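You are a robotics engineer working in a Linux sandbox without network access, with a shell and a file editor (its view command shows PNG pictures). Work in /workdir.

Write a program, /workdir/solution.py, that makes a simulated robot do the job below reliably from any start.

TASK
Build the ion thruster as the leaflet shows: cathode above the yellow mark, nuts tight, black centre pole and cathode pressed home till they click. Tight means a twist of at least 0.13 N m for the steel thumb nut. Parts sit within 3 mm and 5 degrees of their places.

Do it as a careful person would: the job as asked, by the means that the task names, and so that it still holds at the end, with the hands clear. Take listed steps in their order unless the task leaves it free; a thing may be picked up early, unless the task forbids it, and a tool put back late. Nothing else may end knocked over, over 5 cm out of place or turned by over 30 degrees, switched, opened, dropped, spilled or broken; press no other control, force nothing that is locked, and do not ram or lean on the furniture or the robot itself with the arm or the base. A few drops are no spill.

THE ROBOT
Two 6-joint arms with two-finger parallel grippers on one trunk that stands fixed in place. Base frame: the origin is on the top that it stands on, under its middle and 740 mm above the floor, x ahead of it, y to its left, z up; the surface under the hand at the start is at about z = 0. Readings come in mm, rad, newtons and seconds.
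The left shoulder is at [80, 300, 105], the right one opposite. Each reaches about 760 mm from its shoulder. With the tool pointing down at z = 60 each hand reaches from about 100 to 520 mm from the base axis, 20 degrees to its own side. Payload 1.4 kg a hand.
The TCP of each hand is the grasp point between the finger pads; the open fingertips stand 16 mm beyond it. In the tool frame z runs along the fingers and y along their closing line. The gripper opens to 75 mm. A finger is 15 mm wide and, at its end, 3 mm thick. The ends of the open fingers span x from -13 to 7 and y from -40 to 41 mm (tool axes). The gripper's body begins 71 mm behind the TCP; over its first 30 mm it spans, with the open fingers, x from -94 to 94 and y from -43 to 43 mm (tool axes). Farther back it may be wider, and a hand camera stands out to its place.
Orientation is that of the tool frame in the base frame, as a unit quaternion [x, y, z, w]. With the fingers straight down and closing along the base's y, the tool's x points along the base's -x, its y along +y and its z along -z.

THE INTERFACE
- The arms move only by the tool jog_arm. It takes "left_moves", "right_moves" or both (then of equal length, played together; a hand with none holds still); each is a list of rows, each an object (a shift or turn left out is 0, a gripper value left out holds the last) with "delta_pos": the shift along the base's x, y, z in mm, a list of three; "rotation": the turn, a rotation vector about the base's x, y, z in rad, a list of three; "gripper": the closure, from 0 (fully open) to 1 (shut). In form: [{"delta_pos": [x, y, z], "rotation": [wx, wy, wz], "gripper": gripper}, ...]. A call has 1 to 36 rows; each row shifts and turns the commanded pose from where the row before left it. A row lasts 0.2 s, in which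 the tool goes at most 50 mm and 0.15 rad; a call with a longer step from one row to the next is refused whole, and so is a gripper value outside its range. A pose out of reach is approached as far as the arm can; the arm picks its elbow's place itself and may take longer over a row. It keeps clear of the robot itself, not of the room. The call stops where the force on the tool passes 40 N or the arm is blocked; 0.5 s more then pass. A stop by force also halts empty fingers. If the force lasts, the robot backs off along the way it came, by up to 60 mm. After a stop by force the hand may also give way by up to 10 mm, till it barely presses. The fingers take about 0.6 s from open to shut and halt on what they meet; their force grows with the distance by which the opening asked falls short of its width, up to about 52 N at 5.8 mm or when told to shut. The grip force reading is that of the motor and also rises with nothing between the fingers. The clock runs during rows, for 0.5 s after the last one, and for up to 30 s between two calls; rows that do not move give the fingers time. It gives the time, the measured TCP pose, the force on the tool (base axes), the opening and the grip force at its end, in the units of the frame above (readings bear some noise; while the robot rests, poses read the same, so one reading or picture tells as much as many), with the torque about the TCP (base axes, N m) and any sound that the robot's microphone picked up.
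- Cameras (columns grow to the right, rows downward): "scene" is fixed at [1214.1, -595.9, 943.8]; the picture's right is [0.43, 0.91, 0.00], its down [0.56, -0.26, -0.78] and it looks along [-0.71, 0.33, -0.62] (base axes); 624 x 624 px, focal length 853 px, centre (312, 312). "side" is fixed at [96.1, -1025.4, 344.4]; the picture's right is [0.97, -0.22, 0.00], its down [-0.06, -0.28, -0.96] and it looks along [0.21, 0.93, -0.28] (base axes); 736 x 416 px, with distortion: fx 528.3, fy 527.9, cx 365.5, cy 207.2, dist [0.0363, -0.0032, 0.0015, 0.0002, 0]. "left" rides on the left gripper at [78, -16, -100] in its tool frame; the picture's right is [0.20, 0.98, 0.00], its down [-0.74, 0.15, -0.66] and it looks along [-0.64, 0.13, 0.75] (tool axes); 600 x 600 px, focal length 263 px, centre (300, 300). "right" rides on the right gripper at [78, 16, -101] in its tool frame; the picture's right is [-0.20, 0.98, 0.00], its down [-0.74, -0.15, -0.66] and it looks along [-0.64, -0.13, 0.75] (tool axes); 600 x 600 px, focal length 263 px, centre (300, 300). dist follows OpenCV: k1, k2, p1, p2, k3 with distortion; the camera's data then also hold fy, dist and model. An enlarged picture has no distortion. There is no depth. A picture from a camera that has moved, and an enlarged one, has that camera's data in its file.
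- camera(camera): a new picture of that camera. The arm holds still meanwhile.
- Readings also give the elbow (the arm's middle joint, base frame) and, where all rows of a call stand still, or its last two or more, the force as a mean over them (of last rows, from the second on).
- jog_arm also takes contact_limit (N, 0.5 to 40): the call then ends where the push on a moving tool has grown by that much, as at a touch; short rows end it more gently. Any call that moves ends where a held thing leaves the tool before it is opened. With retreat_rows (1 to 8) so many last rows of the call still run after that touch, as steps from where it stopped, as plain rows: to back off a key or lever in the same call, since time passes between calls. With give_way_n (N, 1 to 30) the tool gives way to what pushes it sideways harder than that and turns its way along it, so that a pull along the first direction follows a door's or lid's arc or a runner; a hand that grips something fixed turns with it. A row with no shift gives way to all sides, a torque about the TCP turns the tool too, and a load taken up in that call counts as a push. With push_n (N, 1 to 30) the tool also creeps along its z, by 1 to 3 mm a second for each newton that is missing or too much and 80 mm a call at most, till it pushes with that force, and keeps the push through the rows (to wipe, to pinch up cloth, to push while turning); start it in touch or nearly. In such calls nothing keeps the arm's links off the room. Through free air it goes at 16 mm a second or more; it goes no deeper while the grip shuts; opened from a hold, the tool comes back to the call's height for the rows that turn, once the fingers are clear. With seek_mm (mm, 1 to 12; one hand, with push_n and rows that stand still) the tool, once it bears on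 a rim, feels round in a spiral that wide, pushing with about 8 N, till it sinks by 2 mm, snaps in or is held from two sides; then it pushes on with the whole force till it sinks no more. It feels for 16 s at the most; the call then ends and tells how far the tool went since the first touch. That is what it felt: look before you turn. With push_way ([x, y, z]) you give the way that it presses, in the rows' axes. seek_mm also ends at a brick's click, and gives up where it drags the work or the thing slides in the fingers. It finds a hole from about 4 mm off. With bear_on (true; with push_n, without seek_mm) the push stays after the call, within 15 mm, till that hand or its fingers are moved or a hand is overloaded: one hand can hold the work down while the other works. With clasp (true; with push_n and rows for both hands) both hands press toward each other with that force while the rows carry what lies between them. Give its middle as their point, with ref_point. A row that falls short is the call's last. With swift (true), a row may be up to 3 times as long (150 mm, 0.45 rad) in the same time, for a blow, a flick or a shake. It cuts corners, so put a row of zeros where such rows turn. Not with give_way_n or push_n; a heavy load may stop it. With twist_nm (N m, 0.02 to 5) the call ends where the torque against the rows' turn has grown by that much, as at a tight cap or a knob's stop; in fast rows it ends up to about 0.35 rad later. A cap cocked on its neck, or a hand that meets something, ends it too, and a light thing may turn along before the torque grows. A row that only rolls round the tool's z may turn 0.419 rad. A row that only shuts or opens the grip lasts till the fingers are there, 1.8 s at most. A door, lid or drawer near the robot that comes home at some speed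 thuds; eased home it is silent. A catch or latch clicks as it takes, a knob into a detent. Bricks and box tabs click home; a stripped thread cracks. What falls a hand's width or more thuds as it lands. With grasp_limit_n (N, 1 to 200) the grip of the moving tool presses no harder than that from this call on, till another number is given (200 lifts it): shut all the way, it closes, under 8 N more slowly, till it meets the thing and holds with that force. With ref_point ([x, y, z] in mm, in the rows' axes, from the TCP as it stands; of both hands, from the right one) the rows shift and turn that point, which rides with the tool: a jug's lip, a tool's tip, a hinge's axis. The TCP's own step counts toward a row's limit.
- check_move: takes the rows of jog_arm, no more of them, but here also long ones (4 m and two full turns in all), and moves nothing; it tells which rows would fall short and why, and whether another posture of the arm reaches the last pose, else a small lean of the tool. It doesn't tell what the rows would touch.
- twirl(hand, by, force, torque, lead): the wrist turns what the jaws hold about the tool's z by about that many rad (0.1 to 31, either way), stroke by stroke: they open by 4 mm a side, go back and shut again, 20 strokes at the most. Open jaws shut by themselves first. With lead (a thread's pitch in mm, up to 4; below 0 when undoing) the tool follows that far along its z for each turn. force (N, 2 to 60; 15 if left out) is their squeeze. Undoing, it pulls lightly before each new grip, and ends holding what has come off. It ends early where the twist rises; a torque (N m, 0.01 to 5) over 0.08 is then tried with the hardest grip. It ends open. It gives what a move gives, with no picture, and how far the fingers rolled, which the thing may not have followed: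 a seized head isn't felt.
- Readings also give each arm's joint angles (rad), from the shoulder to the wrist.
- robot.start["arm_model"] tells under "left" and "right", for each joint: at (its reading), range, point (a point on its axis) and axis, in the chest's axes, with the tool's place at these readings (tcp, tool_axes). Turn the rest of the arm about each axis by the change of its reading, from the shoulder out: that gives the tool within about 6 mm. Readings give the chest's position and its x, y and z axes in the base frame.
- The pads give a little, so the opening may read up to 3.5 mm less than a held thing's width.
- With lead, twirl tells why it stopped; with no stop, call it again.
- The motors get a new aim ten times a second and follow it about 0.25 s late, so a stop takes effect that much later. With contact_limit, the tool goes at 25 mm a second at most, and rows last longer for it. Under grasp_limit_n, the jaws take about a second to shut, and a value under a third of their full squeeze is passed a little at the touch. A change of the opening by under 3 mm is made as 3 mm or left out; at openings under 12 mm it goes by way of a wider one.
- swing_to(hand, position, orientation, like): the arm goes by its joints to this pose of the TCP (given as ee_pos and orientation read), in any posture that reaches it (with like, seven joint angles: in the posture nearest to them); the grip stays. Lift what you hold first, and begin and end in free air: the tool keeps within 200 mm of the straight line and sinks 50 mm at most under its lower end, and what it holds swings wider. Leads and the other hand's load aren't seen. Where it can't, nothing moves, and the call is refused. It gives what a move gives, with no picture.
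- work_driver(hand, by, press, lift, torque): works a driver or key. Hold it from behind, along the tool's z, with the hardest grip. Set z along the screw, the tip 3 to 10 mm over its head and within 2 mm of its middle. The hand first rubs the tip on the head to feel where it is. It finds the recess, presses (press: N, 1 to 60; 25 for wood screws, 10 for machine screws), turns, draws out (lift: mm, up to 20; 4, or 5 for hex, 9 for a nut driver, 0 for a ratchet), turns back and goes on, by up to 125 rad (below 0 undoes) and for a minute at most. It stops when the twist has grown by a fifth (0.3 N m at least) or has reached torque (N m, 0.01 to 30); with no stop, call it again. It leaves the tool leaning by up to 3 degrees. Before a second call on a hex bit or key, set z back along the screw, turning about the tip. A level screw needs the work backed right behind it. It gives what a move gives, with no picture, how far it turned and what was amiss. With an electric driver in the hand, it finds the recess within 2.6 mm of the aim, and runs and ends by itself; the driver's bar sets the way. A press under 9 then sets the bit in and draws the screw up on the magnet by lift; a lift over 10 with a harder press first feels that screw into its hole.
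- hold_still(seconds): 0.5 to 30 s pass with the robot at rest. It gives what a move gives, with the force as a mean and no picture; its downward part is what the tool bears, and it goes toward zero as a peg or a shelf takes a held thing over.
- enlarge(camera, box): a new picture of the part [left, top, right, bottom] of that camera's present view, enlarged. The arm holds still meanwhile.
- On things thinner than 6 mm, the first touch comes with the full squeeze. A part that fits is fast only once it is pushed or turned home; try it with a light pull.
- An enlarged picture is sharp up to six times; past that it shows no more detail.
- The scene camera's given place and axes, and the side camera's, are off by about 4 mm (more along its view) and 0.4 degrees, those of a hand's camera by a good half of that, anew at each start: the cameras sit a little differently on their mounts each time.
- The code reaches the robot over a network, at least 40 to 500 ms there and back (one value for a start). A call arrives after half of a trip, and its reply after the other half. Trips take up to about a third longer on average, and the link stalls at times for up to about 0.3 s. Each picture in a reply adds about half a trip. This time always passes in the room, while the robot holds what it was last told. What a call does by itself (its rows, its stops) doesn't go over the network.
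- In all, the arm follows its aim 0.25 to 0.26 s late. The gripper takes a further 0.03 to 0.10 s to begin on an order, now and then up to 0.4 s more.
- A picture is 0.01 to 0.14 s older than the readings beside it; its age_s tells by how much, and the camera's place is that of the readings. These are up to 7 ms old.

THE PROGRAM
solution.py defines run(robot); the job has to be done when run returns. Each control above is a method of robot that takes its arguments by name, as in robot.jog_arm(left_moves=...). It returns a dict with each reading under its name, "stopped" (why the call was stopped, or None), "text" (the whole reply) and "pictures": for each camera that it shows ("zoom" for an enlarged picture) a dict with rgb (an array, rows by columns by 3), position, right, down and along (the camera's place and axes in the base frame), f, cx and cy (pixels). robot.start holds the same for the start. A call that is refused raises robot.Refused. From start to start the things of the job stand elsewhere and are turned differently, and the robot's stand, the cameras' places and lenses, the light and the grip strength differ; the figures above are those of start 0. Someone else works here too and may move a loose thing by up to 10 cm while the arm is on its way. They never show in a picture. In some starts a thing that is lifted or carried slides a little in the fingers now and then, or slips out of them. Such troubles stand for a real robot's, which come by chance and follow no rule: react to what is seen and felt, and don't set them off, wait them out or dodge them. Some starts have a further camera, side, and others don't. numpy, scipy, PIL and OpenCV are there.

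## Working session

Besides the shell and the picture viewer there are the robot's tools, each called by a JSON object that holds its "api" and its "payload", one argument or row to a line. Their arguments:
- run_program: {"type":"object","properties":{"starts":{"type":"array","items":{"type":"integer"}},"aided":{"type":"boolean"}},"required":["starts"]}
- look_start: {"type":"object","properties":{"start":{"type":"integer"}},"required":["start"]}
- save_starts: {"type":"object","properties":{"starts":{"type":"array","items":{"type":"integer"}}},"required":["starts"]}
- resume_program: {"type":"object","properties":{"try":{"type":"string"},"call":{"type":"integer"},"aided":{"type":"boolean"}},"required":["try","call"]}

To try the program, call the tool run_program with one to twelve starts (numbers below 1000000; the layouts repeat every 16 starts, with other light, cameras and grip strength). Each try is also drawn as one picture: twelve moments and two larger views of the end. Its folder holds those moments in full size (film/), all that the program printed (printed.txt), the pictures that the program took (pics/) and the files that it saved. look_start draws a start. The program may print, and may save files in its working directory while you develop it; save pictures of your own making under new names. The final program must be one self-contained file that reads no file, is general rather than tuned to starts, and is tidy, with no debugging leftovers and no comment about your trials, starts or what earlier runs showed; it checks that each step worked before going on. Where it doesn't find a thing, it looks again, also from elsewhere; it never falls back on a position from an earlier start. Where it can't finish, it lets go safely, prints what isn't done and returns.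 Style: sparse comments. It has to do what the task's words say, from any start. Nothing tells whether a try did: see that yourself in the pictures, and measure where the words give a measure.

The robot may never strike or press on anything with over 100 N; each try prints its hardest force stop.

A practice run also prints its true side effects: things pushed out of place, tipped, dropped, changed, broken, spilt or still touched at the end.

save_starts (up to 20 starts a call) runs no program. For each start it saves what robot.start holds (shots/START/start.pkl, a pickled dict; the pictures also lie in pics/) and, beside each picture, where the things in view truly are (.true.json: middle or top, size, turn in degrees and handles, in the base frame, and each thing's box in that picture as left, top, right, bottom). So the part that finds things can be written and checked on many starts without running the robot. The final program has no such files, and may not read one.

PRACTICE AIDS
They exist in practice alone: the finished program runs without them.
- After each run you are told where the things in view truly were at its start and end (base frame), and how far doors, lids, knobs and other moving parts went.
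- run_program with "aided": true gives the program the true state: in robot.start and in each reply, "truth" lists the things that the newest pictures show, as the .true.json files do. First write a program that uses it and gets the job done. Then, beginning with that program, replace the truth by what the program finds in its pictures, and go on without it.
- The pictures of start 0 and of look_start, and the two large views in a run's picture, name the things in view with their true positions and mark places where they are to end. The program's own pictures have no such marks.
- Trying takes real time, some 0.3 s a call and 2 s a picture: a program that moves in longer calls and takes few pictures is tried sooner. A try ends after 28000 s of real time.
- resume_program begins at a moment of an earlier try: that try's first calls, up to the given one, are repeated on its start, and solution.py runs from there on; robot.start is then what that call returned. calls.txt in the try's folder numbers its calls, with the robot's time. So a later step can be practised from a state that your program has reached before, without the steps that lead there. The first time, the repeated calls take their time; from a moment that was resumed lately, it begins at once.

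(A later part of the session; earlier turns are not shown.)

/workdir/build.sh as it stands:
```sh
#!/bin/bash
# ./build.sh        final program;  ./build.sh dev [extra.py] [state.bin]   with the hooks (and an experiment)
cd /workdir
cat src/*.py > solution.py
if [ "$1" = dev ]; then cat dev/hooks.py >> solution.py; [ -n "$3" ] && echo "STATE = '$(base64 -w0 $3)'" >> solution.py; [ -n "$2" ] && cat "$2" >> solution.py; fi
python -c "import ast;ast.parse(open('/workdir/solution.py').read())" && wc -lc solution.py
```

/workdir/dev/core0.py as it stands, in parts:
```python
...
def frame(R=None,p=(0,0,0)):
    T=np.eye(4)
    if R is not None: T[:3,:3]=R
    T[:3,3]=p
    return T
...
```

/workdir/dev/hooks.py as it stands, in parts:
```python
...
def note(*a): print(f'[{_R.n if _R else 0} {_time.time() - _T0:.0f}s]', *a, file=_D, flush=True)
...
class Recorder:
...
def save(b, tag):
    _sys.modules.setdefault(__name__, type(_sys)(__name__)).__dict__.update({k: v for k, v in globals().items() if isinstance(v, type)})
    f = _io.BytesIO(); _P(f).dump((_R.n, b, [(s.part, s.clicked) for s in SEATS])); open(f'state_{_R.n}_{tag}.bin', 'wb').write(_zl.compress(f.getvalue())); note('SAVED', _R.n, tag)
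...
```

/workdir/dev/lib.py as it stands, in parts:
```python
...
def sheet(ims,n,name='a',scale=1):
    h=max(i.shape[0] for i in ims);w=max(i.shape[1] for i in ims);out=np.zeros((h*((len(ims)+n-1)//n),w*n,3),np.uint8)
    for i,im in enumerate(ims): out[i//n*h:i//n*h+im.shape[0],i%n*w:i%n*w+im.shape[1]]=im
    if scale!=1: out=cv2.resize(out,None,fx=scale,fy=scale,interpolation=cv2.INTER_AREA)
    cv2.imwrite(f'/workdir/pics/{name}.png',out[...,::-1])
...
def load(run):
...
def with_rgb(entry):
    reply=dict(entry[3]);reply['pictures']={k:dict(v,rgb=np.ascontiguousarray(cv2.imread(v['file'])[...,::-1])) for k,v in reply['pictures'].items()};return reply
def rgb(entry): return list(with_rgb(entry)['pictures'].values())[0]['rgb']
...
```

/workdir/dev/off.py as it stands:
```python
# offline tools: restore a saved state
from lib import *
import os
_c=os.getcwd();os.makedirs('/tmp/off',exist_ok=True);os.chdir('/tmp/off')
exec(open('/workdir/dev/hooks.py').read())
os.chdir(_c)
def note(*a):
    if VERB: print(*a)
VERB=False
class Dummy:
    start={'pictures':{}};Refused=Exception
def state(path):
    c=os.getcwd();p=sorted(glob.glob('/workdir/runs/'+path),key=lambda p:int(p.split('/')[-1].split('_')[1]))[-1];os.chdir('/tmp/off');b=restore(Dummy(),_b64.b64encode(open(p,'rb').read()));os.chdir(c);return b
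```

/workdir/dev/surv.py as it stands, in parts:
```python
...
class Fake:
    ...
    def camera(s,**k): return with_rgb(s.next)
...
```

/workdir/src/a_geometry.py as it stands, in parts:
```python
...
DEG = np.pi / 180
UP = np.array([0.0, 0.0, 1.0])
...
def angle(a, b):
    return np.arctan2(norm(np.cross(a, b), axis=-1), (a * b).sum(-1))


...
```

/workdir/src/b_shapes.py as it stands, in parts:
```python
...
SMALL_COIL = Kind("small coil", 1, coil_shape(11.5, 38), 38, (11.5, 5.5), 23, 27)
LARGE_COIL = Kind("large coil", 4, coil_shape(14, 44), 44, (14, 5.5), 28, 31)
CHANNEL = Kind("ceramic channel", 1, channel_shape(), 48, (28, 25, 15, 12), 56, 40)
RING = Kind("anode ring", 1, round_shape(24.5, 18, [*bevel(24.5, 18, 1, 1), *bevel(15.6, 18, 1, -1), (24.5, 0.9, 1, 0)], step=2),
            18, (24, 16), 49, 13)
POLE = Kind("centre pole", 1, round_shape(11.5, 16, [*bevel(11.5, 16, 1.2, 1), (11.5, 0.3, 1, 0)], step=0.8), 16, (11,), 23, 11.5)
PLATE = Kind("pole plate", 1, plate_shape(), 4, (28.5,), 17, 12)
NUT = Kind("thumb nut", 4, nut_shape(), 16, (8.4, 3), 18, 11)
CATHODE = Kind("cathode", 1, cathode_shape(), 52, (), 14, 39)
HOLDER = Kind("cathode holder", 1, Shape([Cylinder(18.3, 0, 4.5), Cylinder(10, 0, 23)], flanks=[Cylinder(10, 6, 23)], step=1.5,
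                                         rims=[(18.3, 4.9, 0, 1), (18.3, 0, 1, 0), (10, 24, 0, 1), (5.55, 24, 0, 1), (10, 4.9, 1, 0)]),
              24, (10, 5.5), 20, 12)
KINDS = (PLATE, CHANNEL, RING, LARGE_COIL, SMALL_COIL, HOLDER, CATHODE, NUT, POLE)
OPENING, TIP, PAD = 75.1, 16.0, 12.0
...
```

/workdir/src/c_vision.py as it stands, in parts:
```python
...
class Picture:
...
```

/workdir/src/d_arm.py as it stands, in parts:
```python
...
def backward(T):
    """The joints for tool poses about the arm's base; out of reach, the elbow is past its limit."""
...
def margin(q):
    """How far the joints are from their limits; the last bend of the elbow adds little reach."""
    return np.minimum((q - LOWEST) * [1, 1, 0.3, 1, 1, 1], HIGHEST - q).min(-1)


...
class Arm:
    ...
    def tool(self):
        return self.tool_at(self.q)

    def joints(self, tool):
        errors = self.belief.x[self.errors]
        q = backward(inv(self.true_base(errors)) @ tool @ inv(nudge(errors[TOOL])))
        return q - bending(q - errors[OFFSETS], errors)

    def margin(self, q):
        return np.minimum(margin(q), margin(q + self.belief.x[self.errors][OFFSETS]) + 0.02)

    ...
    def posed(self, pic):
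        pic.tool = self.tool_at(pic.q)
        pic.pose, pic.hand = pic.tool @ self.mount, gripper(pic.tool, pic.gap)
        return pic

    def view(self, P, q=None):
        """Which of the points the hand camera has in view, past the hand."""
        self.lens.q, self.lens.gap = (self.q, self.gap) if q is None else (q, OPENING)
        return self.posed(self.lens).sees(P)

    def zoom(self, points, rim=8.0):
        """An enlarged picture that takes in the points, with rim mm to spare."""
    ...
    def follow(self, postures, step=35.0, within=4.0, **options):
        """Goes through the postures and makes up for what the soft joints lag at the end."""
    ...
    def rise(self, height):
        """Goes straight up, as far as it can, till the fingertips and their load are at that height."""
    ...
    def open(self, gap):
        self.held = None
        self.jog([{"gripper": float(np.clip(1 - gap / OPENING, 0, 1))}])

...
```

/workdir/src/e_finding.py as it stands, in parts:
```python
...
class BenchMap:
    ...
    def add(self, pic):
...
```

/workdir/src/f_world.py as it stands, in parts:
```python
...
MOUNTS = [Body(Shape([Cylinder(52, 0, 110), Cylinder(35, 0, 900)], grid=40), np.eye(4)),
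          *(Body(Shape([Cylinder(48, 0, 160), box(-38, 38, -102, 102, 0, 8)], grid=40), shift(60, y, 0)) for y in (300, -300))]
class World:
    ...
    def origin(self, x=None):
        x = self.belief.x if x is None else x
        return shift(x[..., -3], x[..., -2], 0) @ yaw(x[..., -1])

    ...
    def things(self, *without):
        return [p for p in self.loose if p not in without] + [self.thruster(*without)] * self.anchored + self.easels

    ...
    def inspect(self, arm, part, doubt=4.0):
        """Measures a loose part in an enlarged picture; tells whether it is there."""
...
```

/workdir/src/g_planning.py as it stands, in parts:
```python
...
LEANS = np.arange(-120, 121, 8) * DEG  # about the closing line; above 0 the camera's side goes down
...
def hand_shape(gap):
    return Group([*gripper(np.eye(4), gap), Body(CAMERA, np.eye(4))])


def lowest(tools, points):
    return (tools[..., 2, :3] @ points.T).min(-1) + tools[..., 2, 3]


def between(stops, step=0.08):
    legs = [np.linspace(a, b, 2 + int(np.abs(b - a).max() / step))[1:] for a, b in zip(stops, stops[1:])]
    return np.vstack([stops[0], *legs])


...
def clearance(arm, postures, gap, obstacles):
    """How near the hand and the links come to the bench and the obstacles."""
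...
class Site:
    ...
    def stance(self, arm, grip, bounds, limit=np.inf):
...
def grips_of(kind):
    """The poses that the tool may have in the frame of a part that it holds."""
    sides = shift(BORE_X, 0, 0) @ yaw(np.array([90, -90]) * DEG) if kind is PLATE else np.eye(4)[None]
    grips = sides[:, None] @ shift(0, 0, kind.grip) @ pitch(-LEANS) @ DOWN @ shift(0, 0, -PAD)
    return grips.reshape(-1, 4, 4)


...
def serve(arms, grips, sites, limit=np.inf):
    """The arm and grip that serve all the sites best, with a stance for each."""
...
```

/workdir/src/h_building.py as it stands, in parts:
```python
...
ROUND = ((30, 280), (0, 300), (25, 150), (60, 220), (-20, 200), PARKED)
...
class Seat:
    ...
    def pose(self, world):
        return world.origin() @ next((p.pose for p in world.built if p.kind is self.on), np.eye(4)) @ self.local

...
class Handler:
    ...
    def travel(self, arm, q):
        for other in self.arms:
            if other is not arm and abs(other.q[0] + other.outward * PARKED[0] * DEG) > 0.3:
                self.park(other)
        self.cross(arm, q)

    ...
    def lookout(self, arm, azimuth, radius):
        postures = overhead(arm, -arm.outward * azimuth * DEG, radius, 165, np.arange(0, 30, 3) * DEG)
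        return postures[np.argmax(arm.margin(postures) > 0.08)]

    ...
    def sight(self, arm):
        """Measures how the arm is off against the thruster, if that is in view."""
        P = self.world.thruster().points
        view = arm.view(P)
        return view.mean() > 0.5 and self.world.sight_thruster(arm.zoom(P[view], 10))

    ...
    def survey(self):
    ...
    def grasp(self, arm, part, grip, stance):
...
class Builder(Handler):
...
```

View /workdir/pics/a.png

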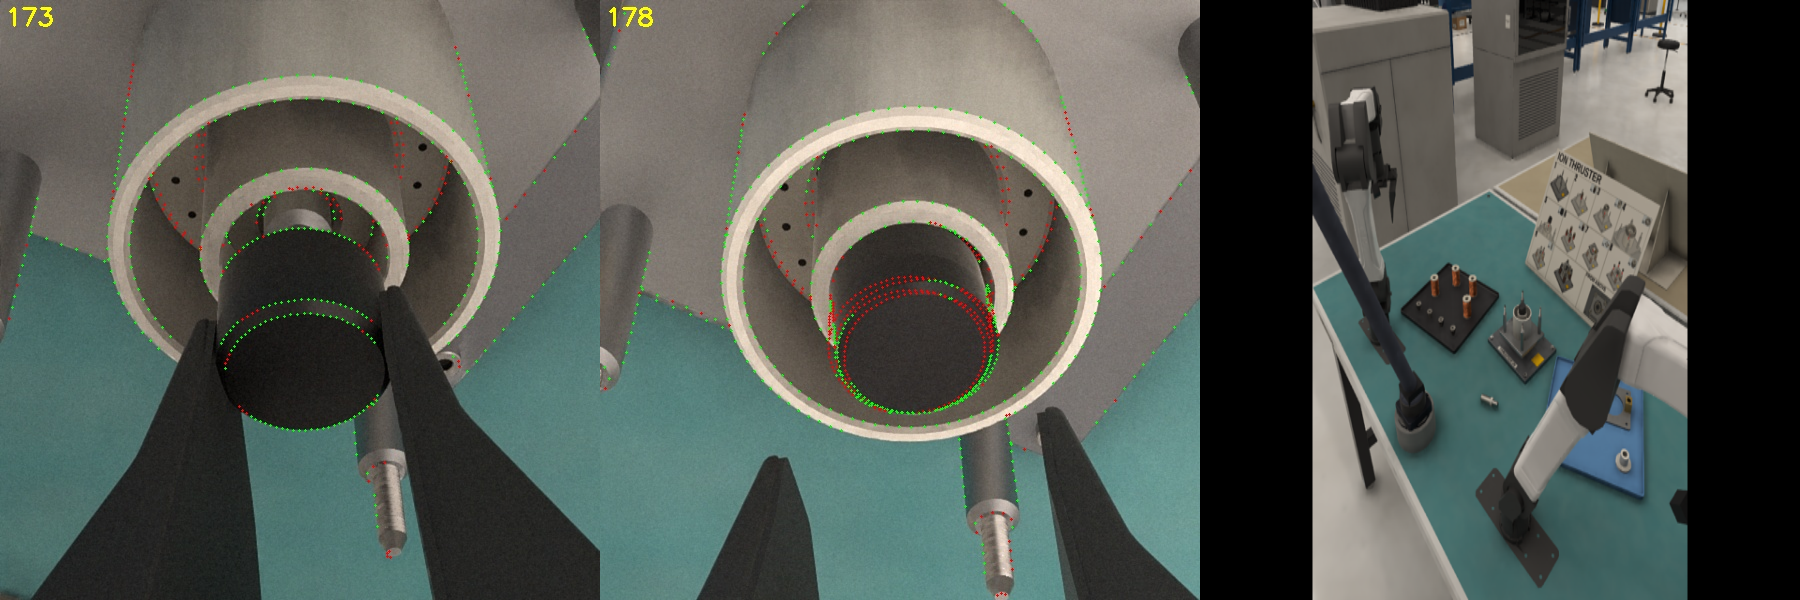

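```bash
cd /workdir && cat > dev/drop.py <<'EOF'
def run(robot):
    try:
        b = Builder(Recorder(robot)); b.survey(); w = b.world
        rng = np.random.default_rng(int(abs(robot.start['right_ee_pos'][2]) * 1000 + abs(robot.start['left_ee_pos'][2]) * 10))
        for k in (NUT, POLE, NUT, RING, SMALL_COIL, NUT, LARGE_COIL, CHANNEL, LARGE_COIL, PLATE):
            try:
                part = [p for p in w.loose if p.kind is k][0]
                site = b.site(part)
                way = serve(b.arms, grips_of(k)[np.abs(LEANS) > 0.5], [site]) or serve(b.arms, grips_of(k), [site])
                arm = way.arm
                b.travel(arm, way.stance.above); w.inspect(arm, part); way = serve([arm], way.grip[None], [b.site(part)])
                b.grasp(arm, part, way.grip, way.stance)
                spot = part.middle + rng.uniform(0, 1) ** 2 * (w.origin()[:3, 3] - part.middle)
                want = rng.uniform(50, 170) * DEG; best = None
                for _ in range(3000):
                    T = frame(Rotation.random(random_state=rng).as_matrix(), [spot[0], spot[1], 135]); q = arm.joints(T)
                    if arm.margin(q) > .1 and lowest(T, hand_shape(OPENING).corners) > 75:
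                        c = abs(angle((T @ arm.hold)[:3, 2], UP) - want) + .1 * np.abs(q - arm.q).max()
                        if (not best or c < best[0]) and clearance(arm, q[None], OPENING, w.things() + MOUNTS) > 9: best = c, q
                b.travel(arm, best[1]); arm.follow(between([arm.q, best[1]])[1:]); arm.open(OPENING); arm.rise(150)
            except Exception: note(_tb.format_exc()[-300:]); arm.open(OPENING); arm.rise(150)
        save(b, 'dropped')
        for arm in b.arms:
            done = set()
            for place in sorted(ROUND, reverse=True):
                b.travel(arm, b.lookout(arm, *place)); b.sight(arm)
                r = arm.robot.camera(camera=arm.side)
                for t in (r['truth']['things'] if isinstance(r['truth'], dict) else r['truth']):
                    c = np.array(t['centre'], float)
                    if any(k.name in t['name'] for k in KINDS if k is not HOLDER) and 'holder' not in t['name'] and arm.view(c[None]).all() and norm(c - arm.tool[:3, 3]) < 330 \
                            and tuple(c // 8) not in done and not any(norm(p.middle - c) < 8 and p.kind is not CATHODE for p in w.loose):
                        done.add(tuple(c // 8)); arm.zoom(c[None] + rng.uniform(-40, 40, 3) * [1, 1, 0], 100); arm.zoom(c[None], 45); note('ZOOM', t)
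        save(b, 'end'); print('DONE')
    except Exception:
        note(_tb.format_exc()); print(_tb.format_exc()[-120:])
EOF
python - <<'EOF'
import json;print(json.load(open('/workdir/shots/1/pics/000_right.true.json'))['things'][0])
import pickle
f=open('/workdir/runs/008_start0/log.pkl','rb');e=pickle.load(f);print(type(e[3].get('truth')), str(e[3].get('truth'))[:300])
EOF
grep -n truth dev/exp*.py dev/surv*.py | head -5; ./build.sh dev dev/drop.py
```

```text
{'name': 'small coil', 'centre': [235.0, 80.0, 23.0], 'size': [23.0, 23.0, 38.0], 'yaw': -32.0, 'tilt': 0, 'foot_top_z': [4.0, 42.0]}
<class 'NoneType'> None
dev/surv2.py:15:    print('   ',[(float(round(s,2)),T[:2,3],round(heading(T[:,0])/DEG)) for s,T in found],[(t['centre'][:2],t['yaw']%90) for t in lay.truth(int(run)) if 'tray' in t['name'] or 'leaf' in t['name']],round(time.time()-t,1))
dev/surv3.py:6:    tr=[(NAME[t['name']],np.array(t['centre'])) for t in lay.truth(int(run)) if t['name'] in NAME];print(run,w.easels[0].pose[:2,3],end=' ');t0=time.time();got=set()
 1923 90609 solution.py
```

```bash
cd /workdir && python - <<'EOF'
import pickle,glob
for p in sorted(glob.glob('/workdir/runs/00*/log.pkl')):
    f=open(p,'rb');e=pickle.load(f)
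    try:
        e=e if isinstance(e,tuple) else e[0]
        d=[x for x in e if isinstance(x,dict) and 'truth' in x]
        if d: print(p,type(d[0]['truth']), str(d[0]['truth'])[:500]);break
    except Exception as x: print(p,x)
EOF
```

```text
(no output)
```

```bash
cd /workdir && python - <<'EOF'
s=open('dev/drop.py').read()
s=s.replace("(r['truth']['things'] if isinstance(r['truth'], dict) else r['truth'])","flat(r['truth'])")
s="def flat(t): return [t] if isinstance(t, dict) and 'centre' in t else [x for v in (t.values() if isinstance(t, dict) else t) for x in flat(v)] if isinstance(t, (dict, list)) else []\n"+s
open('dev/drop.py','w').write(s)
EOF
./build.sh dev dev/drop.py
```

```text
 1924 90737 solution.py
```

{"api": "run_program", "payload": {
  "starts": [0,3,4,5,8,9,11,13,14,15],
  "aided": true
}}

```text
start 0: the program ran to its end; ended at 368 s after 256 calls; force stops 0; side effects: none; picture: runs/022_start0/film.png
truly, at the start (base frame, mm): small coil middle [337.0, 168.0, 23.0], turned -63.0 degrees; ceramic channel middle [196.0, -317.0, 28.0], turned -86.0 degrees; anode ring middle [332.0, -302.0, 13.0], turned -86.0 degrees; large coil middle [303.0, 235.0, 26.0], turned -63.0 degrees; large coil middle [371.0, 101.0, 26.0], turned -63.0 degrees; large coil middle [386.0, 237.0, 26.0], turned -63.0 degrees; large coil middle [422.0, 166.0, 26.0], turned -63.0 degrees; pole plate middle [322.0, -426.0, 16.0], turned -86.0 degrees; steel thumb nut middle [232.0, 203.0, 12.0], turned -63.0 degrees; steel thumb nut middle [256.0, 156.0, 12.0], turned -63.0 degrees; steel thumb nut middle [279.0, 110.0, 12.0], turned -63.0 degrees; steel thumb nut middle [302.0, 63.0, 12.0], turned -63.0 degrees; centre pole middle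 [198.0, -399.0, 12.0], turned -86.0 degrees; hollow cathode middle [299.0, -542.0, 8.0], turned -25.0 degrees; black kit tray middle [337.0, 168.0, 6.0], turned -63.0 degrees; blue kit tray middle [269.0, -384.0, 6.0], turned -86.0 degrees
truly, at the end (base frame, mm): small coil middle [337.0, -86.0, 50.0], turned -76.0 degrees; ceramic channel middle [549.0, -276.0, 28.0], turned 152.0 degrees; anode ring middle [1379.0, -642.0, 24.0], turned -20.0 degrees; large coil middle [301.0, 235.0, 26.0], turned -66.0 degrees; large coil middle [385.0, 92.0, 18.0], turned 116.0 degrees; large coil middle [386.0, 237.0, 26.0], turned -63.0 degrees; large coil middle [422.0, 166.0, 26.0], turned -63.0 degrees; pole plate middle [322.0, -426.0, 16.0], turned -86.0 degrees; steel thumb nut middle [300.0, 23.0, 13.0], turned 104.0 degrees; steel thumb nut middle [256.0, 156.0, 12.0], turned -63.0 degrees; steel thumb nut middle [281.0, 114.0, 12.0], turned -90.0 degrees; steel thumb nut middle [325.0, -47.0, 19.0], turned 161.0 degrees; centre pole middle [252.0, -402.0, 12.0], turned -88.0 degrees; hollow cathode middle [299.0, -542.0, 8.0], turned -25.0 degrees; cathode holder middle [202.0, -467.0, 16.0], turned -86.0 degrees; blue kit tray middle [269.0, -384.0, 6.0], turned -86.0 degrees
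DONE

start 3: the program ran to its end; ended at 413 s after 252 calls; force stops 0; side effects: none; picture: runs/022_start3/film.png
truly, at the start (base frame, mm): small coil middle [406.0, 188.0, 23.0], turned -92.0 degrees; ceramic channel middle [240.0, -222.0, 28.0], turned -97.0 degrees; anode ring middle [375.0, -233.0, 13.0], turned -97.0 degrees; large coil middle [409.0, 263.0, 26.0], turned -92.0 degrees; large coil middle [403.0, 113.0, 26.0], turned -92.0 degrees; large coil middle [483.0, 225.0, 26.0], turned -92.0 degrees; large coil middle [479.0, 145.0, 26.0], turned -92.0 degrees; pole plate middle [343.0, -352.0, 16.0], turned -97.0 degrees; steel thumb nut middle [331.0, 270.0, 12.0], turned -92.0 degrees; steel thumb nut middle [329.0, 218.0, 12.0], turned -92.0 degrees; steel thumb nut middle [327.0, 166.0, 12.0], turned -92.0 degrees; steel thumb nut middle [325.0, 114.0, 12.0], turned -92.0 degrees; centre pole middle [226.0, -303.0, 12.0], turned -97.0 degrees; hollow cathode middle [272.0, -137.0, 8.0], turned -82.0 degrees; blue kit tray middle [298.0, -302.0, 6.0], turned -97.0 degrees; black kit tray middle [406.0, 188.0, 6.0], turned -92.0 degrees
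truly, at the end (base frame, mm): small coil middle [301.0, 109.0, 15.0], turned 140.0 degrees; ceramic channel middle [353.0, -83.0, 66.0], turned 87.0 degrees; anode ring middle [357.0, -197.0, 19.0], turned 94.0 degrees; large coil middle [409.0, 263.0, 26.0], turned -92.0 degrees; large coil middle [361.0, 83.0, 23.0], turned -6.0 degrees; large coil middle [483.0, 225.0, 26.0], turned -92.0 degrees; large coil middle [455.0, 8.0, 22.0], turned 76.0 degrees; pole plate middle [343.0, -352.0, 16.0], turned -97.0 degrees; steel thumb nut middle [331.0, 48.0, 9.0], turned 7.0 degrees; steel thumb nut middle [406.0, 212.0, 12.0], turned -94.0 degrees; steel thumb nut middle [327.0, 166.0, 12.0], turned -92.0 degrees; steel thumb nut middle [333.0, 116.0, 12.0], turned -29.0 degrees; centre pole middle [247.0, -264.0, 15.0], turned -168.0 degrees; hollow cathode middle [272.0, -137.0, 8.0], turned -82.0 degrees; cathode holder middle [218.0, -371.0, 16.0], turned -97.0 degrees; blue kit tray middle [298.0, -302.0, 6.0], turned -97.0 degrees
DONE

start 4: the program ran to its end; ended at 394 s after 269 calls; force stops 0; side effects: none; picture: runs/022_start4/film.png
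truly, at the start (base frame, mm): small coil middle [414.0, 78.0, 23.0], turned -100.0 degrees; ceramic channel middle [333.0, -326.0, 28.0], turned -118.0 degrees; anode ring middle [457.0, -384.0, 13.0], turned -118.0 degrees; large coil middle [427.0, 152.0, 26.0], turned -100.0 degrees; large coil middle [401.0, 4.0, 26.0], turned -100.0 degrees; large coil middle [495.0, 104.0, 26.0], turned -100.0 degrees; large coil middle [481.0, 25.0, 26.0], turned -100.0 degrees; pole plate middle [383.0, -484.0, 16.0], turned -118.0 degrees; steel thumb nut middle [351.0, 168.0, 12.0], turned -100.0 degrees; steel thumb nut middle [342.0, 117.0, 12.0], turned -100.0 degrees; steel thumb nut middle [333.0, 66.0, 12.0], turned -100.0 degrees; steel thumb nut middle [323.0, 15.0, 12.0], turned -100.0 degrees; centre pole middle [292.0, -397.0, 12.0], turned -118.0 degrees; hollow cathode middle [426.0, -337.0, 15.0], turned -116.0 degrees; blue kit tray middle [360.0, -421.0, 6.0], turned -118.0 degrees; cathode holder middle [260.0, -457.0, 16.0], turned -118.0 degrees
truly, at the end (base frame, mm): small coil middle [353.0, 62.0, 16.0], turned -163.0 degrees; ceramic channel middle [451.0, -288.0, 28.0], turned -105.0 degrees; anode ring middle [450.0, -344.0, 18.0], turned 40.0 degrees; large coil middle [374.0, 186.0, 18.0], turned -64.0 degrees; large coil middle [401.0, 4.0, 26.0], turned -100.0 degrees; large coil middle [495.0, 104.0, 26.0], turned -100.0 degrees; large coil middle [324.0, -55.0, 24.0], turned -136.0 degrees; pole plate middle [383.0, -484.0, 16.0], turned -118.0 degrees; steel thumb nut middle [364.0, 128.0, 13.0], turned 123.0 degrees; steel thumb nut middle [429.0, 2.0, 12.0], turned -65.0 degrees; steel thumb nut middle [330.0, 66.0, 12.0], turned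 -101.0 degrees; steel thumb nut middle [382.0, -52.0, 8.0], turned -129.0 degrees; centre pole middle [326.0, -277.0, 16.0], turned 167.0 degrees; hollow cathode middle [417.0, -333.0, 14.0], turned -166.0 degrees; cathode holder middle [260.0, -457.0, 16.0], turned -118.0 degrees; blue kit tray middle [360.0, -421.0, 6.0], turned -118.0 degrees
DONE

start 5: the program ran to its end; ended at 404 s after 267 calls; force stops 0; side effects: none; picture: runs/022_start5/film.png
truly, at the start (base frame, mm): small coil middle [312.0, 240.0, 23.0], turned -90.0 degrees; ceramic channel middle [248.0, -212.0, 28.0], turned -99.0 degrees; anode ring middle [383.0, -228.0, 13.0], turned -99.0 degrees; large coil middle [312.0, 315.0, 26.0], turned -90.0 degrees; large coil middle [313.0, 165.0, 26.0], turned -90.0 degrees; large coil middle [387.0, 280.0, 26.0], turned -90.0 degrees; large coil middle [388.0, 200.0, 26.0], turned -90.0 degrees; pole plate middle [346.0, -347.0, 16.0], turned -99.0 degrees; steel thumb nut middle [234.0, 317.0, 12.0], turned -90.0 degrees; steel thumb nut middle [234.0, 265.0, 12.0], turned -90.0 degrees; steel thumb nut middle [235.0, 213.0, 12.0], turned -90.0 degrees; steel thumb nut middle [235.0, 161.0, 12.0], turned -90.0 degrees; centre pole middle [231.0, -293.0, 12.0], turned -99.0 degrees; hollow cathode middle [187.0, -77.0, 8.0], turned 112.0 degrees; blue kit tray middle [303.0, -294.0, 6.0], turned -99.0 degrees; black kit tray middle [312.0, 240.0, 6.0], turned -90.0 degrees
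truly, at the end (base frame, mm): small coil middle [318.0, 208.0, 16.0], turned 14.0 degrees; ceramic channel middle [324.0, -123.0, 33.0], turned -151.0 degrees; anode ring middle [354.0, -163.0, 17.0], turned 106.0 degrees; large coil middle [312.0, 315.0, 26.0], turned -90.0 degrees; large coil middle [325.0, 171.0, 26.0], turned -93.0 degrees; large coil middle [387.0, 280.0, 26.0], turned -90.0 degrees; large coil middle [395.0, 204.0, 18.0], turned 143.0 degrees; pole plate middle [346.0, -347.0, 16.0], turned -99.0 degrees; steel thumb nut middle [229.0, 322.0, 12.0], turned -96.0 degrees; steel thumb nut middle [234.0, 265.0, 12.0], turned -90.0 degrees; steel thumb nut middle [266.0, 341.0, 13.0], turned 120.0 degrees; steel thumb nut middle [242.0, 78.0, 8.0], turned 138.0 degrees; centre pole middle [212.0, -308.0, 15.0], turned -50.0 degrees; hollow cathode middle [187.0, -77.0, 8.0], turned 112.0 degrees; cathode holder middle [220.0, -360.0, 16.0], turned -99.0 degrees; blue kit tray middle [303.0, -294.0, 6.0], turned -99.0 degrees
DONE

start 8: the program ran to its end; ended at 484 s after 219 calls; force stops 0; side effects: none; picture: runs/022_start8/film.png
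truly, at the start (base frame, mm): small coil middle [290.0, 224.0, 23.0], turned -79.0 degrees; ceramic channel middle [256.0, -286.0, 28.0], turned -64.0 degrees; anode ring middle [375.0, -220.0, 13.0], turned -64.0 degrees; large coil middle [276.0, 298.0, 26.0], turned -79.0 degrees; large coil middle [303.0, 150.0, 26.0], turned -79.0 degrees; large coil middle [356.0, 277.0, 26.0], turned -79.0 degrees; large coil middle [371.0, 198.0, 26.0], turned -79.0 degrees; pole plate middle [413.0, -339.0, 16.0], turned -64.0 degrees; steel thumb nut middle [199.0, 287.0, 12.0], turned -79.0 degrees; steel thumb nut middle [208.0, 235.0, 12.0], turned -79.0 degrees; steel thumb nut middle [218.0, 184.0, 12.0], turned -79.0 degrees; steel thumb nut middle [227.0, 133.0, 12.0], turned -79.0 degrees; centre pole middle [288.0, -361.0, 12.0], turned -64.0 degrees; hollow cathode middle [177.0, -94.0, 8.0], turned -168.0 degrees; blue kit tray middle [348.0, -320.0, 6.0], turned -64.0 degrees; black kit tray middle [290.0, 224.0, 6.0], turned -79.0 degrees
truly, at the end (base frame, mm): small coil middle [294.0, 203.0, 16.0], turned 8.0 degrees; ceramic channel middle [183.0, -145.0, 28.0], turned 130.0 degrees; anode ring middle [346.0, -436.0, 28.0], turned -63.0 degrees; large coil middle [276.0, 298.0, 26.0], turned -79.0 degrees; large coil middle [402.0, 94.0, 14.0], turned -108.0 degrees; large coil middle [356.0, 277.0, 26.0], turned -79.0 degrees; large coil middle [379.0, 139.0, 18.0], turned 71.0 degrees; pole plate middle [413.0, -339.0, 16.0], turned -64.0 degrees; steel thumb nut middle [199.0, 287.0, 12.0], turned -79.0 degrees; steel thumb nut middle [208.0, 235.0, 12.0], turned -79.0 degrees; steel thumb nut middle [218.0, 184.0, 12.0], turned -79.0 degrees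; steel thumb nut middle [211.0, 159.0, 12.0], turned -80.0 degrees; centre pole middle [322.0, -277.0, 12.0], turned -162.0 degrees; hollow cathode middle [171.0, -90.0, 8.0], turned -164.0 degrees; cathode holder middle [314.0, -428.0, 16.0], turned -65.0 degrees; blue kit tray middle [348.0, -320.0, 6.0], turned -64.0 degrees
DONE

start 9: the program ran to its end; ended at 418 s after 269 calls; force stops 0; side effects: none; picture: runs/022_start9/film.png
truly, at the start (base frame, mm): small coil middle [319.0, 196.0, 23.0], turned -87.0 degrees; ceramic channel middle [247.0, -230.0, 28.0], turned -90.0 degrees; anode ring middle [383.0, -224.0, 13.0], turned -90.0 degrees; large coil middle [316.0, 271.0, 26.0], turned -87.0 degrees; large coil middle [322.0, 121.0, 26.0], turned -87.0 degrees; large coil middle [392.0, 239.0, 26.0], turned -87.0 degrees; large coil middle [396.0, 159.0, 26.0], turned -87.0 degrees; pole plate middle [365.0, -347.0, 16.0], turned -90.0 degrees; steel thumb nut middle [238.0, 270.0, 12.0], turned -87.0 degrees; steel thumb nut middle [240.0, 218.0, 12.0], turned -87.0 degrees; steel thumb nut middle [242.0, 166.0, 12.0], turned -87.0 degrees; steel thumb nut middle [245.0, 114.0, 12.0], turned -87.0 degrees; centre pole middle [243.0, -312.0, 12.0], turned -90.0 degrees; hollow cathode middle [364.0, -158.0, 17.0], turned 100.0 degrees; blue kit tray middle [315.0, -302.0, 6.0], turned -90.0 degrees; black kit tray middle [319.0, 196.0, 6.0], turned -87.0 degrees
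truly, at the end (base frame, mm): small coil middle [333.0, 204.0, 16.0], turned 125.0 degrees; ceramic channel middle [310.0, -156.0, 31.0], turned 91.0 degrees; anode ring middle [342.0, -82.0, 62.0], turned 44.0 degrees; large coil middle [351.0, 45.0, 21.0], turned 173.0 degrees; large coil middle [322.0, 121.0, 26.0], turned -87.0 degrees; large coil middle [392.0, 239.0, 26.0], turned -87.0 degrees; large coil middle [339.0, -49.0, 53.0], turned 146.0 degrees; pole plate middle [365.0, -347.0, 16.0], turned -90.0 degrees; steel thumb nut middle [238.0, 270.0, 12.0], turned -87.0 degrees; steel thumb nut middle [300.0, 165.0, 12.0], turned 165.0 degrees; steel thumb nut middle [262.0, 54.0, 8.0], turned -24.0 degrees; centre pole middle [298.0, -301.0, 12.0], turned -2.0 degrees; hollow cathode middle [363.0, -158.0, 17.0], turned 163.0 degrees; cathode holder middle [243.0, -380.0, 16.0], turned -90.0 degrees; blue kit tray middle [315.0, -302.0, 6.0], turned -90.0 degrees; black kit tray middle [319.0, 196.0, 6.0], turned -87.0 degrees
DONE

start 11: the program ran to its end; ended at 445 s after 258 calls; force stops 0; side effects: none; picture: runs/022_start11/film.png
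truly, at the start (base frame, mm): small coil middle [305.0, 36.0, 23.0], turned -118.0 degrees; ceramic channel middle [223.0, -414.0, 28.0], turned -111.0 degrees; anode ring middle [352.0, -457.0, 13.0], turned -111.0 degrees; large coil middle [341.0, 102.0, 26.0], turned -118.0 degrees; large coil middle [269.0, -30.0, 26.0], turned -118.0 degrees; large coil middle [390.0, 36.0, 26.0], turned -118.0 degrees; large coil middle [352.0, -35.0, 26.0], turned -118.0 degrees; pole plate middle [291.0, -566.0, 16.0], turned -111.0 degrees; steel thumb nut middle [273.0, 142.0, 12.0], turned -118.0 degrees; steel thumb nut middle [249.0, 96.0, 12.0], turned -118.0 degrees; steel thumb nut middle [224.0, 50.0, 12.0], turned -118.0 degrees; steel thumb nut middle [199.0, 4.0, 12.0], turned -118.0 degrees; centre pole middle [190.0, -489.0, 12.0], turned -111.0 degrees; hollow cathode middle [369.0, -501.0, 12.0], turned 161.0 degrees; cathode holder middle [165.0, -552.0, 16.0], turned -111.0 degrees; blue kit tray middle [261.0, -505.0, 6.0], turned -111.0 degrees
truly, at the end (base frame, mm): small coil middle [249.0, 22.0, 23.0], turned -119.0 degrees; ceramic channel middle [317.0, -376.0, 34.0], turned 77.0 degrees; anode ring middle [354.0, -347.0, 9.0], turned 63.0 degrees; large coil middle [341.0, 102.0, 26.0], turned -118.0 degrees; large coil middle [362.0, 63.0, 18.0], turned 50.0 degrees; large coil middle [390.0, 36.0, 26.0], turned -118.0 degrees; large coil middle [351.0, -29.0, 18.0], turned -174.0 degrees; pole plate middle [291.0, -566.0, 16.0], turned -111.0 degrees; steel thumb nut middle [313.0, -59.0, 12.0], turned 149.0 degrees; steel thumb nut middle [249.0, 96.0, 12.0], turned -118.0 degrees; steel thumb nut middle [353.0, -141.0, 9.0], turned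 -6.0 degrees; steel thumb nut middle [286.0, -172.0, 19.0], turned -43.0 degrees; centre pole middle [214.0, -512.0, 15.0], turned 152.0 degrees; hollow cathode middle [369.0, -502.0, 12.0], turned 161.0 degrees; cathode holder middle [165.0, -552.0, 16.0], turned -111.0 degrees; blue kit tray middle [260.0, -507.0, 6.0], turned -111.0 degrees
DONE

start 13: the program ran to its end; ended at 481 s after 248 calls; force stops 0; side effects: none; picture: runs/022_start13/film.png
truly, at the start (base frame, mm): small coil middle [416.0, 160.0, 23.0], turned -86.0 degrees; ceramic channel middle [295.0, -308.0, 28.0], turned -89.0 degrees; anode ring middle [431.0, -301.0, 13.0], turned -89.0 degrees; large coil middle [412.0, 234.0, 26.0], turned -86.0 degrees; large coil middle [421.0, 85.0, 26.0], turned -86.0 degrees; large coil middle [489.0, 204.0, 26.0], turned -86.0 degrees; large coil middle [494.0, 124.0, 26.0], turned -86.0 degrees; pole plate middle [414.0, -424.0, 16.0], turned -89.0 degrees; steel thumb nut middle [334.0, 233.0, 12.0], turned -86.0 degrees; steel thumb nut middle [337.0, 181.0, 12.0], turned -86.0 degrees; steel thumb nut middle [340.0, 129.0, 12.0], turned -86.0 degrees; steel thumb nut middle [344.0, 77.0, 12.0], turned -86.0 degrees; centre pole middle [292.0, -390.0, 12.0], turned -89.0 degrees; hollow cathode middle [246.0, -179.0, 8.0], turned 65.0 degrees; blue kit tray middle [364.0, -379.0, 6.0], turned -89.0 degrees; black kit tray middle [416.0, 160.0, 6.0], turned -86.0 degrees
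truly, at the end (base frame, mm): small coil middle [425.0, 171.0, 16.0], turned 145.0 degrees; ceramic channel middle [341.0, -224.0, 30.0], turned 9.0 degrees; anode ring middle [422.0, -281.0, 17.0], turned -18.0 degrees; large coil middle [415.0, -3.0, 20.0], turned -131.0 degrees; large coil middle [455.0, 1.0, 14.0], turned 75.0 degrees; large coil middle [489.0, 204.0, 26.0], turned -86.0 degrees; large coil middle [494.0, 124.0, 26.0], turned -86.0 degrees; pole plate middle [414.0, -424.0, 16.0], turned -89.0 degrees; steel thumb nut middle [346.0, 134.0, 13.0], turned -10.0 degrees; steel thumb nut middle [85.0, -190.0, 9.0], turned 30.0 degrees; steel thumb nut middle [543.0, 432.0, 9.0], turned -82.0 degrees; steel thumb nut middle [344.0, 77.0, 12.0], turned -86.0 degrees; centre pole middle [252.0, -480.0, 16.0], turned -172.0 degrees; hollow cathode middle [246.0, -179.0, 8.0], turned 65.0 degrees; cathode holder middle [293.0, -458.0, 16.0], turned -89.0 degrees; blue kit tray middle [364.0, -380.0, 6.0], turned -89.0 degrees
DONE

start 14: the program ran to its end; ended at 460 s after 255 calls; force stops 0; side effects: none; picture: runs/022_start14/film.png
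truly, at the start (base frame, mm): small coil middle [332.0, 284.0, 23.0], turned -88.0 degrees; ceramic channel middle [325.0, -133.0, 28.0], turned -87.0 degrees; anode ring middle [460.0, -120.0, 13.0], turned -87.0 degrees; large coil middle [330.0, 359.0, 26.0], turned -88.0 degrees; large coil middle [335.0, 209.0, 26.0], turned -88.0 degrees; large coil middle [406.0, 327.0, 26.0], turned -88.0 degrees; large coil middle [408.0, 247.0, 26.0], turned -88.0 degrees; pole plate middle [449.0, -243.0, 16.0], turned -87.0 degrees; steel thumb nut middle [252.0, 360.0, 12.0], turned -88.0 degrees; steel thumb nut middle [253.0, 308.0, 12.0], turned -88.0 degrees; steel thumb nut middle [255.0, 256.0, 12.0], turned -88.0 degrees; steel thumb nut middle [257.0, 204.0, 12.0], turned -88.0 degrees; centre pole middle [325.0, -215.0, 12.0], turned -87.0 degrees; hollow cathode middle [203.0, -258.0, 8.0], turned -170.0 degrees; black kit tray middle [332.0, 284.0, 6.0], turned -88.0 degrees; cathode holder middle [329.0, -283.0, 16.0], turned -87.0 degrees
truly, at the end (base frame, mm): small coil middle [343.0, 291.0, 16.0], turned 129.0 degrees; ceramic channel middle [325.0, -133.0, 28.0], turned -87.0 degrees; anode ring middle [443.0, -130.0, 13.0], turned -132.0 degrees; large coil middle [330.0, 359.0, 26.0], turned -88.0 degrees; large coil middle [366.0, 255.0, 18.0], turned 82.0 degrees; large coil middle [406.0, 327.0, 26.0], turned -88.0 degrees; large coil middle [352.0, 134.0, 14.0], turned -24.0 degrees; pole plate middle [449.0, -243.0, 16.0], turned -87.0 degrees; steel thumb nut middle [252.0, 360.0, 12.0], turned -88.0 degrees; steel thumb nut middle [324.0, 45.0, 19.0], turned -121.0 degrees; steel thumb nut middle [255.0, 244.0, 13.0], turned 32.0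 degrees; steel thumb nut middle [303.0, 190.0, 13.0], turned -8.0 degrees; centre pole middle [322.0, -203.0, 15.0], turned 178.0 degrees; hollow cathode middle [203.0, -258.0, 8.0], turned -170.0 degrees; cathode holder middle [329.0, -283.0, 16.0], turned -87.0 degrees; black kit tray middle [332.0, 284.0, 6.0], turned -88.0 degrees
DONE

start 15: the program ran to its end; ended at 428 s after 260 calls; force stops 0; side effects: none; picture: runs/022_start15/film.png
truly, at the start (base frame, mm): small coil middle [376.0, 96.0, 23.0], turned -111.0 degrees; ceramic channel middle [235.0, -278.0, 28.0], turned -109.0 degrees; anode ring middle [366.0, -317.0, 13.0], turned -109.0 degrees; large coil middle [402.0, 166.0, 26.0], turned -111.0 degrees; large coil middle [349.0, 25.0, 26.0], turned -111.0 degrees; large coil middle [460.0, 107.0, 26.0], turned -111.0 degrees; large coil middle [432.0, 32.0, 26.0], turned -111.0 degrees; pole plate middle [309.0, -427.0, 16.0], turned -109.0 degrees; steel thumb nut middle [331.0, 196.0, 12.0], turned -111.0 degrees; steel thumb nut middle [312.0, 147.0, 12.0], turned -111.0 degrees; steel thumb nut middle [294.0, 99.0, 12.0], turned -111.0 degrees; steel thumb nut middle [275.0, 50.0, 12.0], turned -111.0 degrees; centre pole middle [205.0, -354.0, 12.0], turned -109.0 degrees; hollow cathode middle [167.0, -394.0, 12.0], turned -90.0 degrees; blue kit tray middle [276.0, -368.0, 6.0], turned -109.0 degrees; black kit tray middle [376.0, 96.0, 6.0], turned -111.0 degrees
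truly, at the end (base frame, mm): small coil middle [370.0, 68.0, 16.0], turned -21.0 degrees; ceramic channel middle [185.0, -384.0, 32.0], turned -102.0 degrees; anode ring middle [345.0, -288.0, 17.0], turned 86.0 degrees; large coil middle [402.0, 166.0, 26.0], turned -111.0 degrees; large coil middle [361.0, 8.0, 18.0], turned 65.0 degrees; large coil middle [213.0, -344.0, 18.0], turned 45.0 degrees; large coil middle [432.0, 32.0, 26.0], turned -111.0 degrees; pole plate middle [309.0, -427.0, 16.0], turned -109.0 degrees; steel thumb nut middle [324.0, 131.0, 13.0], turned -158.0 degrees; steel thumb nut middle [317.0, 76.0, 13.0], turned -22.0 degrees; steel thumb nut middle [294.0, 99.0, 12.0], turned -111.0 degrees; steel thumb nut middle [348.0, -58.0, 18.0], turned -118.0 degrees; centre pole middle [358.0, -256.0, 11.0], turned -21.0 degrees; hollow cathode middle [163.0, -411.0, 12.0], turned -99.0 degrees; cathode holder middle [182.0, -434.0, 15.0], turned -106.0 degrees; blue kit tray middle [276.0, -369.0, 6.0], turned -109.0 degrees
DONE
```

```bash
cd /workdir/dev && cat >> off.py <<'EOF'
NAME={'small coil':SMALL_COIL,'large coil':LARGE_COIL,'ceramic channel':CHANNEL,'anode ring':RING,'centre pole':POLE,'pole plate':PLATE,'steel thumb nut':NUT,'hollow cathode':CATHODE,'cathode holder':HOLDER}
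def flat(t): return [t] if isinstance(t, dict) and 'centre' in t else [x for v in (t.values() if isinstance(t, dict) else t) for x in flat(v)] if isinstance(t, (dict, list)) else []
def shot(b,e):
    arm=next(a for a in b.arms if a.side==e[2]['camera']);pic=Picture(list(with_rgb(e)['pictures'].values())[0]);pic.n=e[0]
    pic.arm,pic.gap,pic.q=arm,OPENING,backward(inv(arm.base)@pic.pose@inv(arm.given_mount));return arm.posed(pic)
def zooms(run):
    return [(int(n),eval(t)) for n,t in re.findall(r'\[(\d+) \d+s\] ZOOM (.*)',open(f'/workdir/runs/{run}/debug.txt').read())]
fit=_fit0
EOF
cat > t.py <<'EOF'
from off import *
ims=[]
for run in sorted(p.split('/')[-1] for p in glob.glob('/workdir/runs/022*')):
    L={e[0]:e for e in load(run)}
    for n,t in zooms(run):
        k=NAME[t['name']]
        if k is CATHODE or (k in(LARGE_COIL,SMALL_COIL) and n%4): continue
        h=int(min(300,k.shape.radius*7));im=cv2.resize(rgb(L[n])[300-h:300+h,300-h:300+h],(190,190),interpolation=cv2.INTER_AREA)
        cv2.putText(im,f"{run[9:]}/{n} {t['tilt']}",(2,14),0,.5,(255,255,0),1);ims.append((k.name,t['tilt'],im))
ims.sort(key=lambda x:x[:2]);print(len(ims));sheet([i[2] for i in ims],10)
EOF
python t.py
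```

```text
82
```

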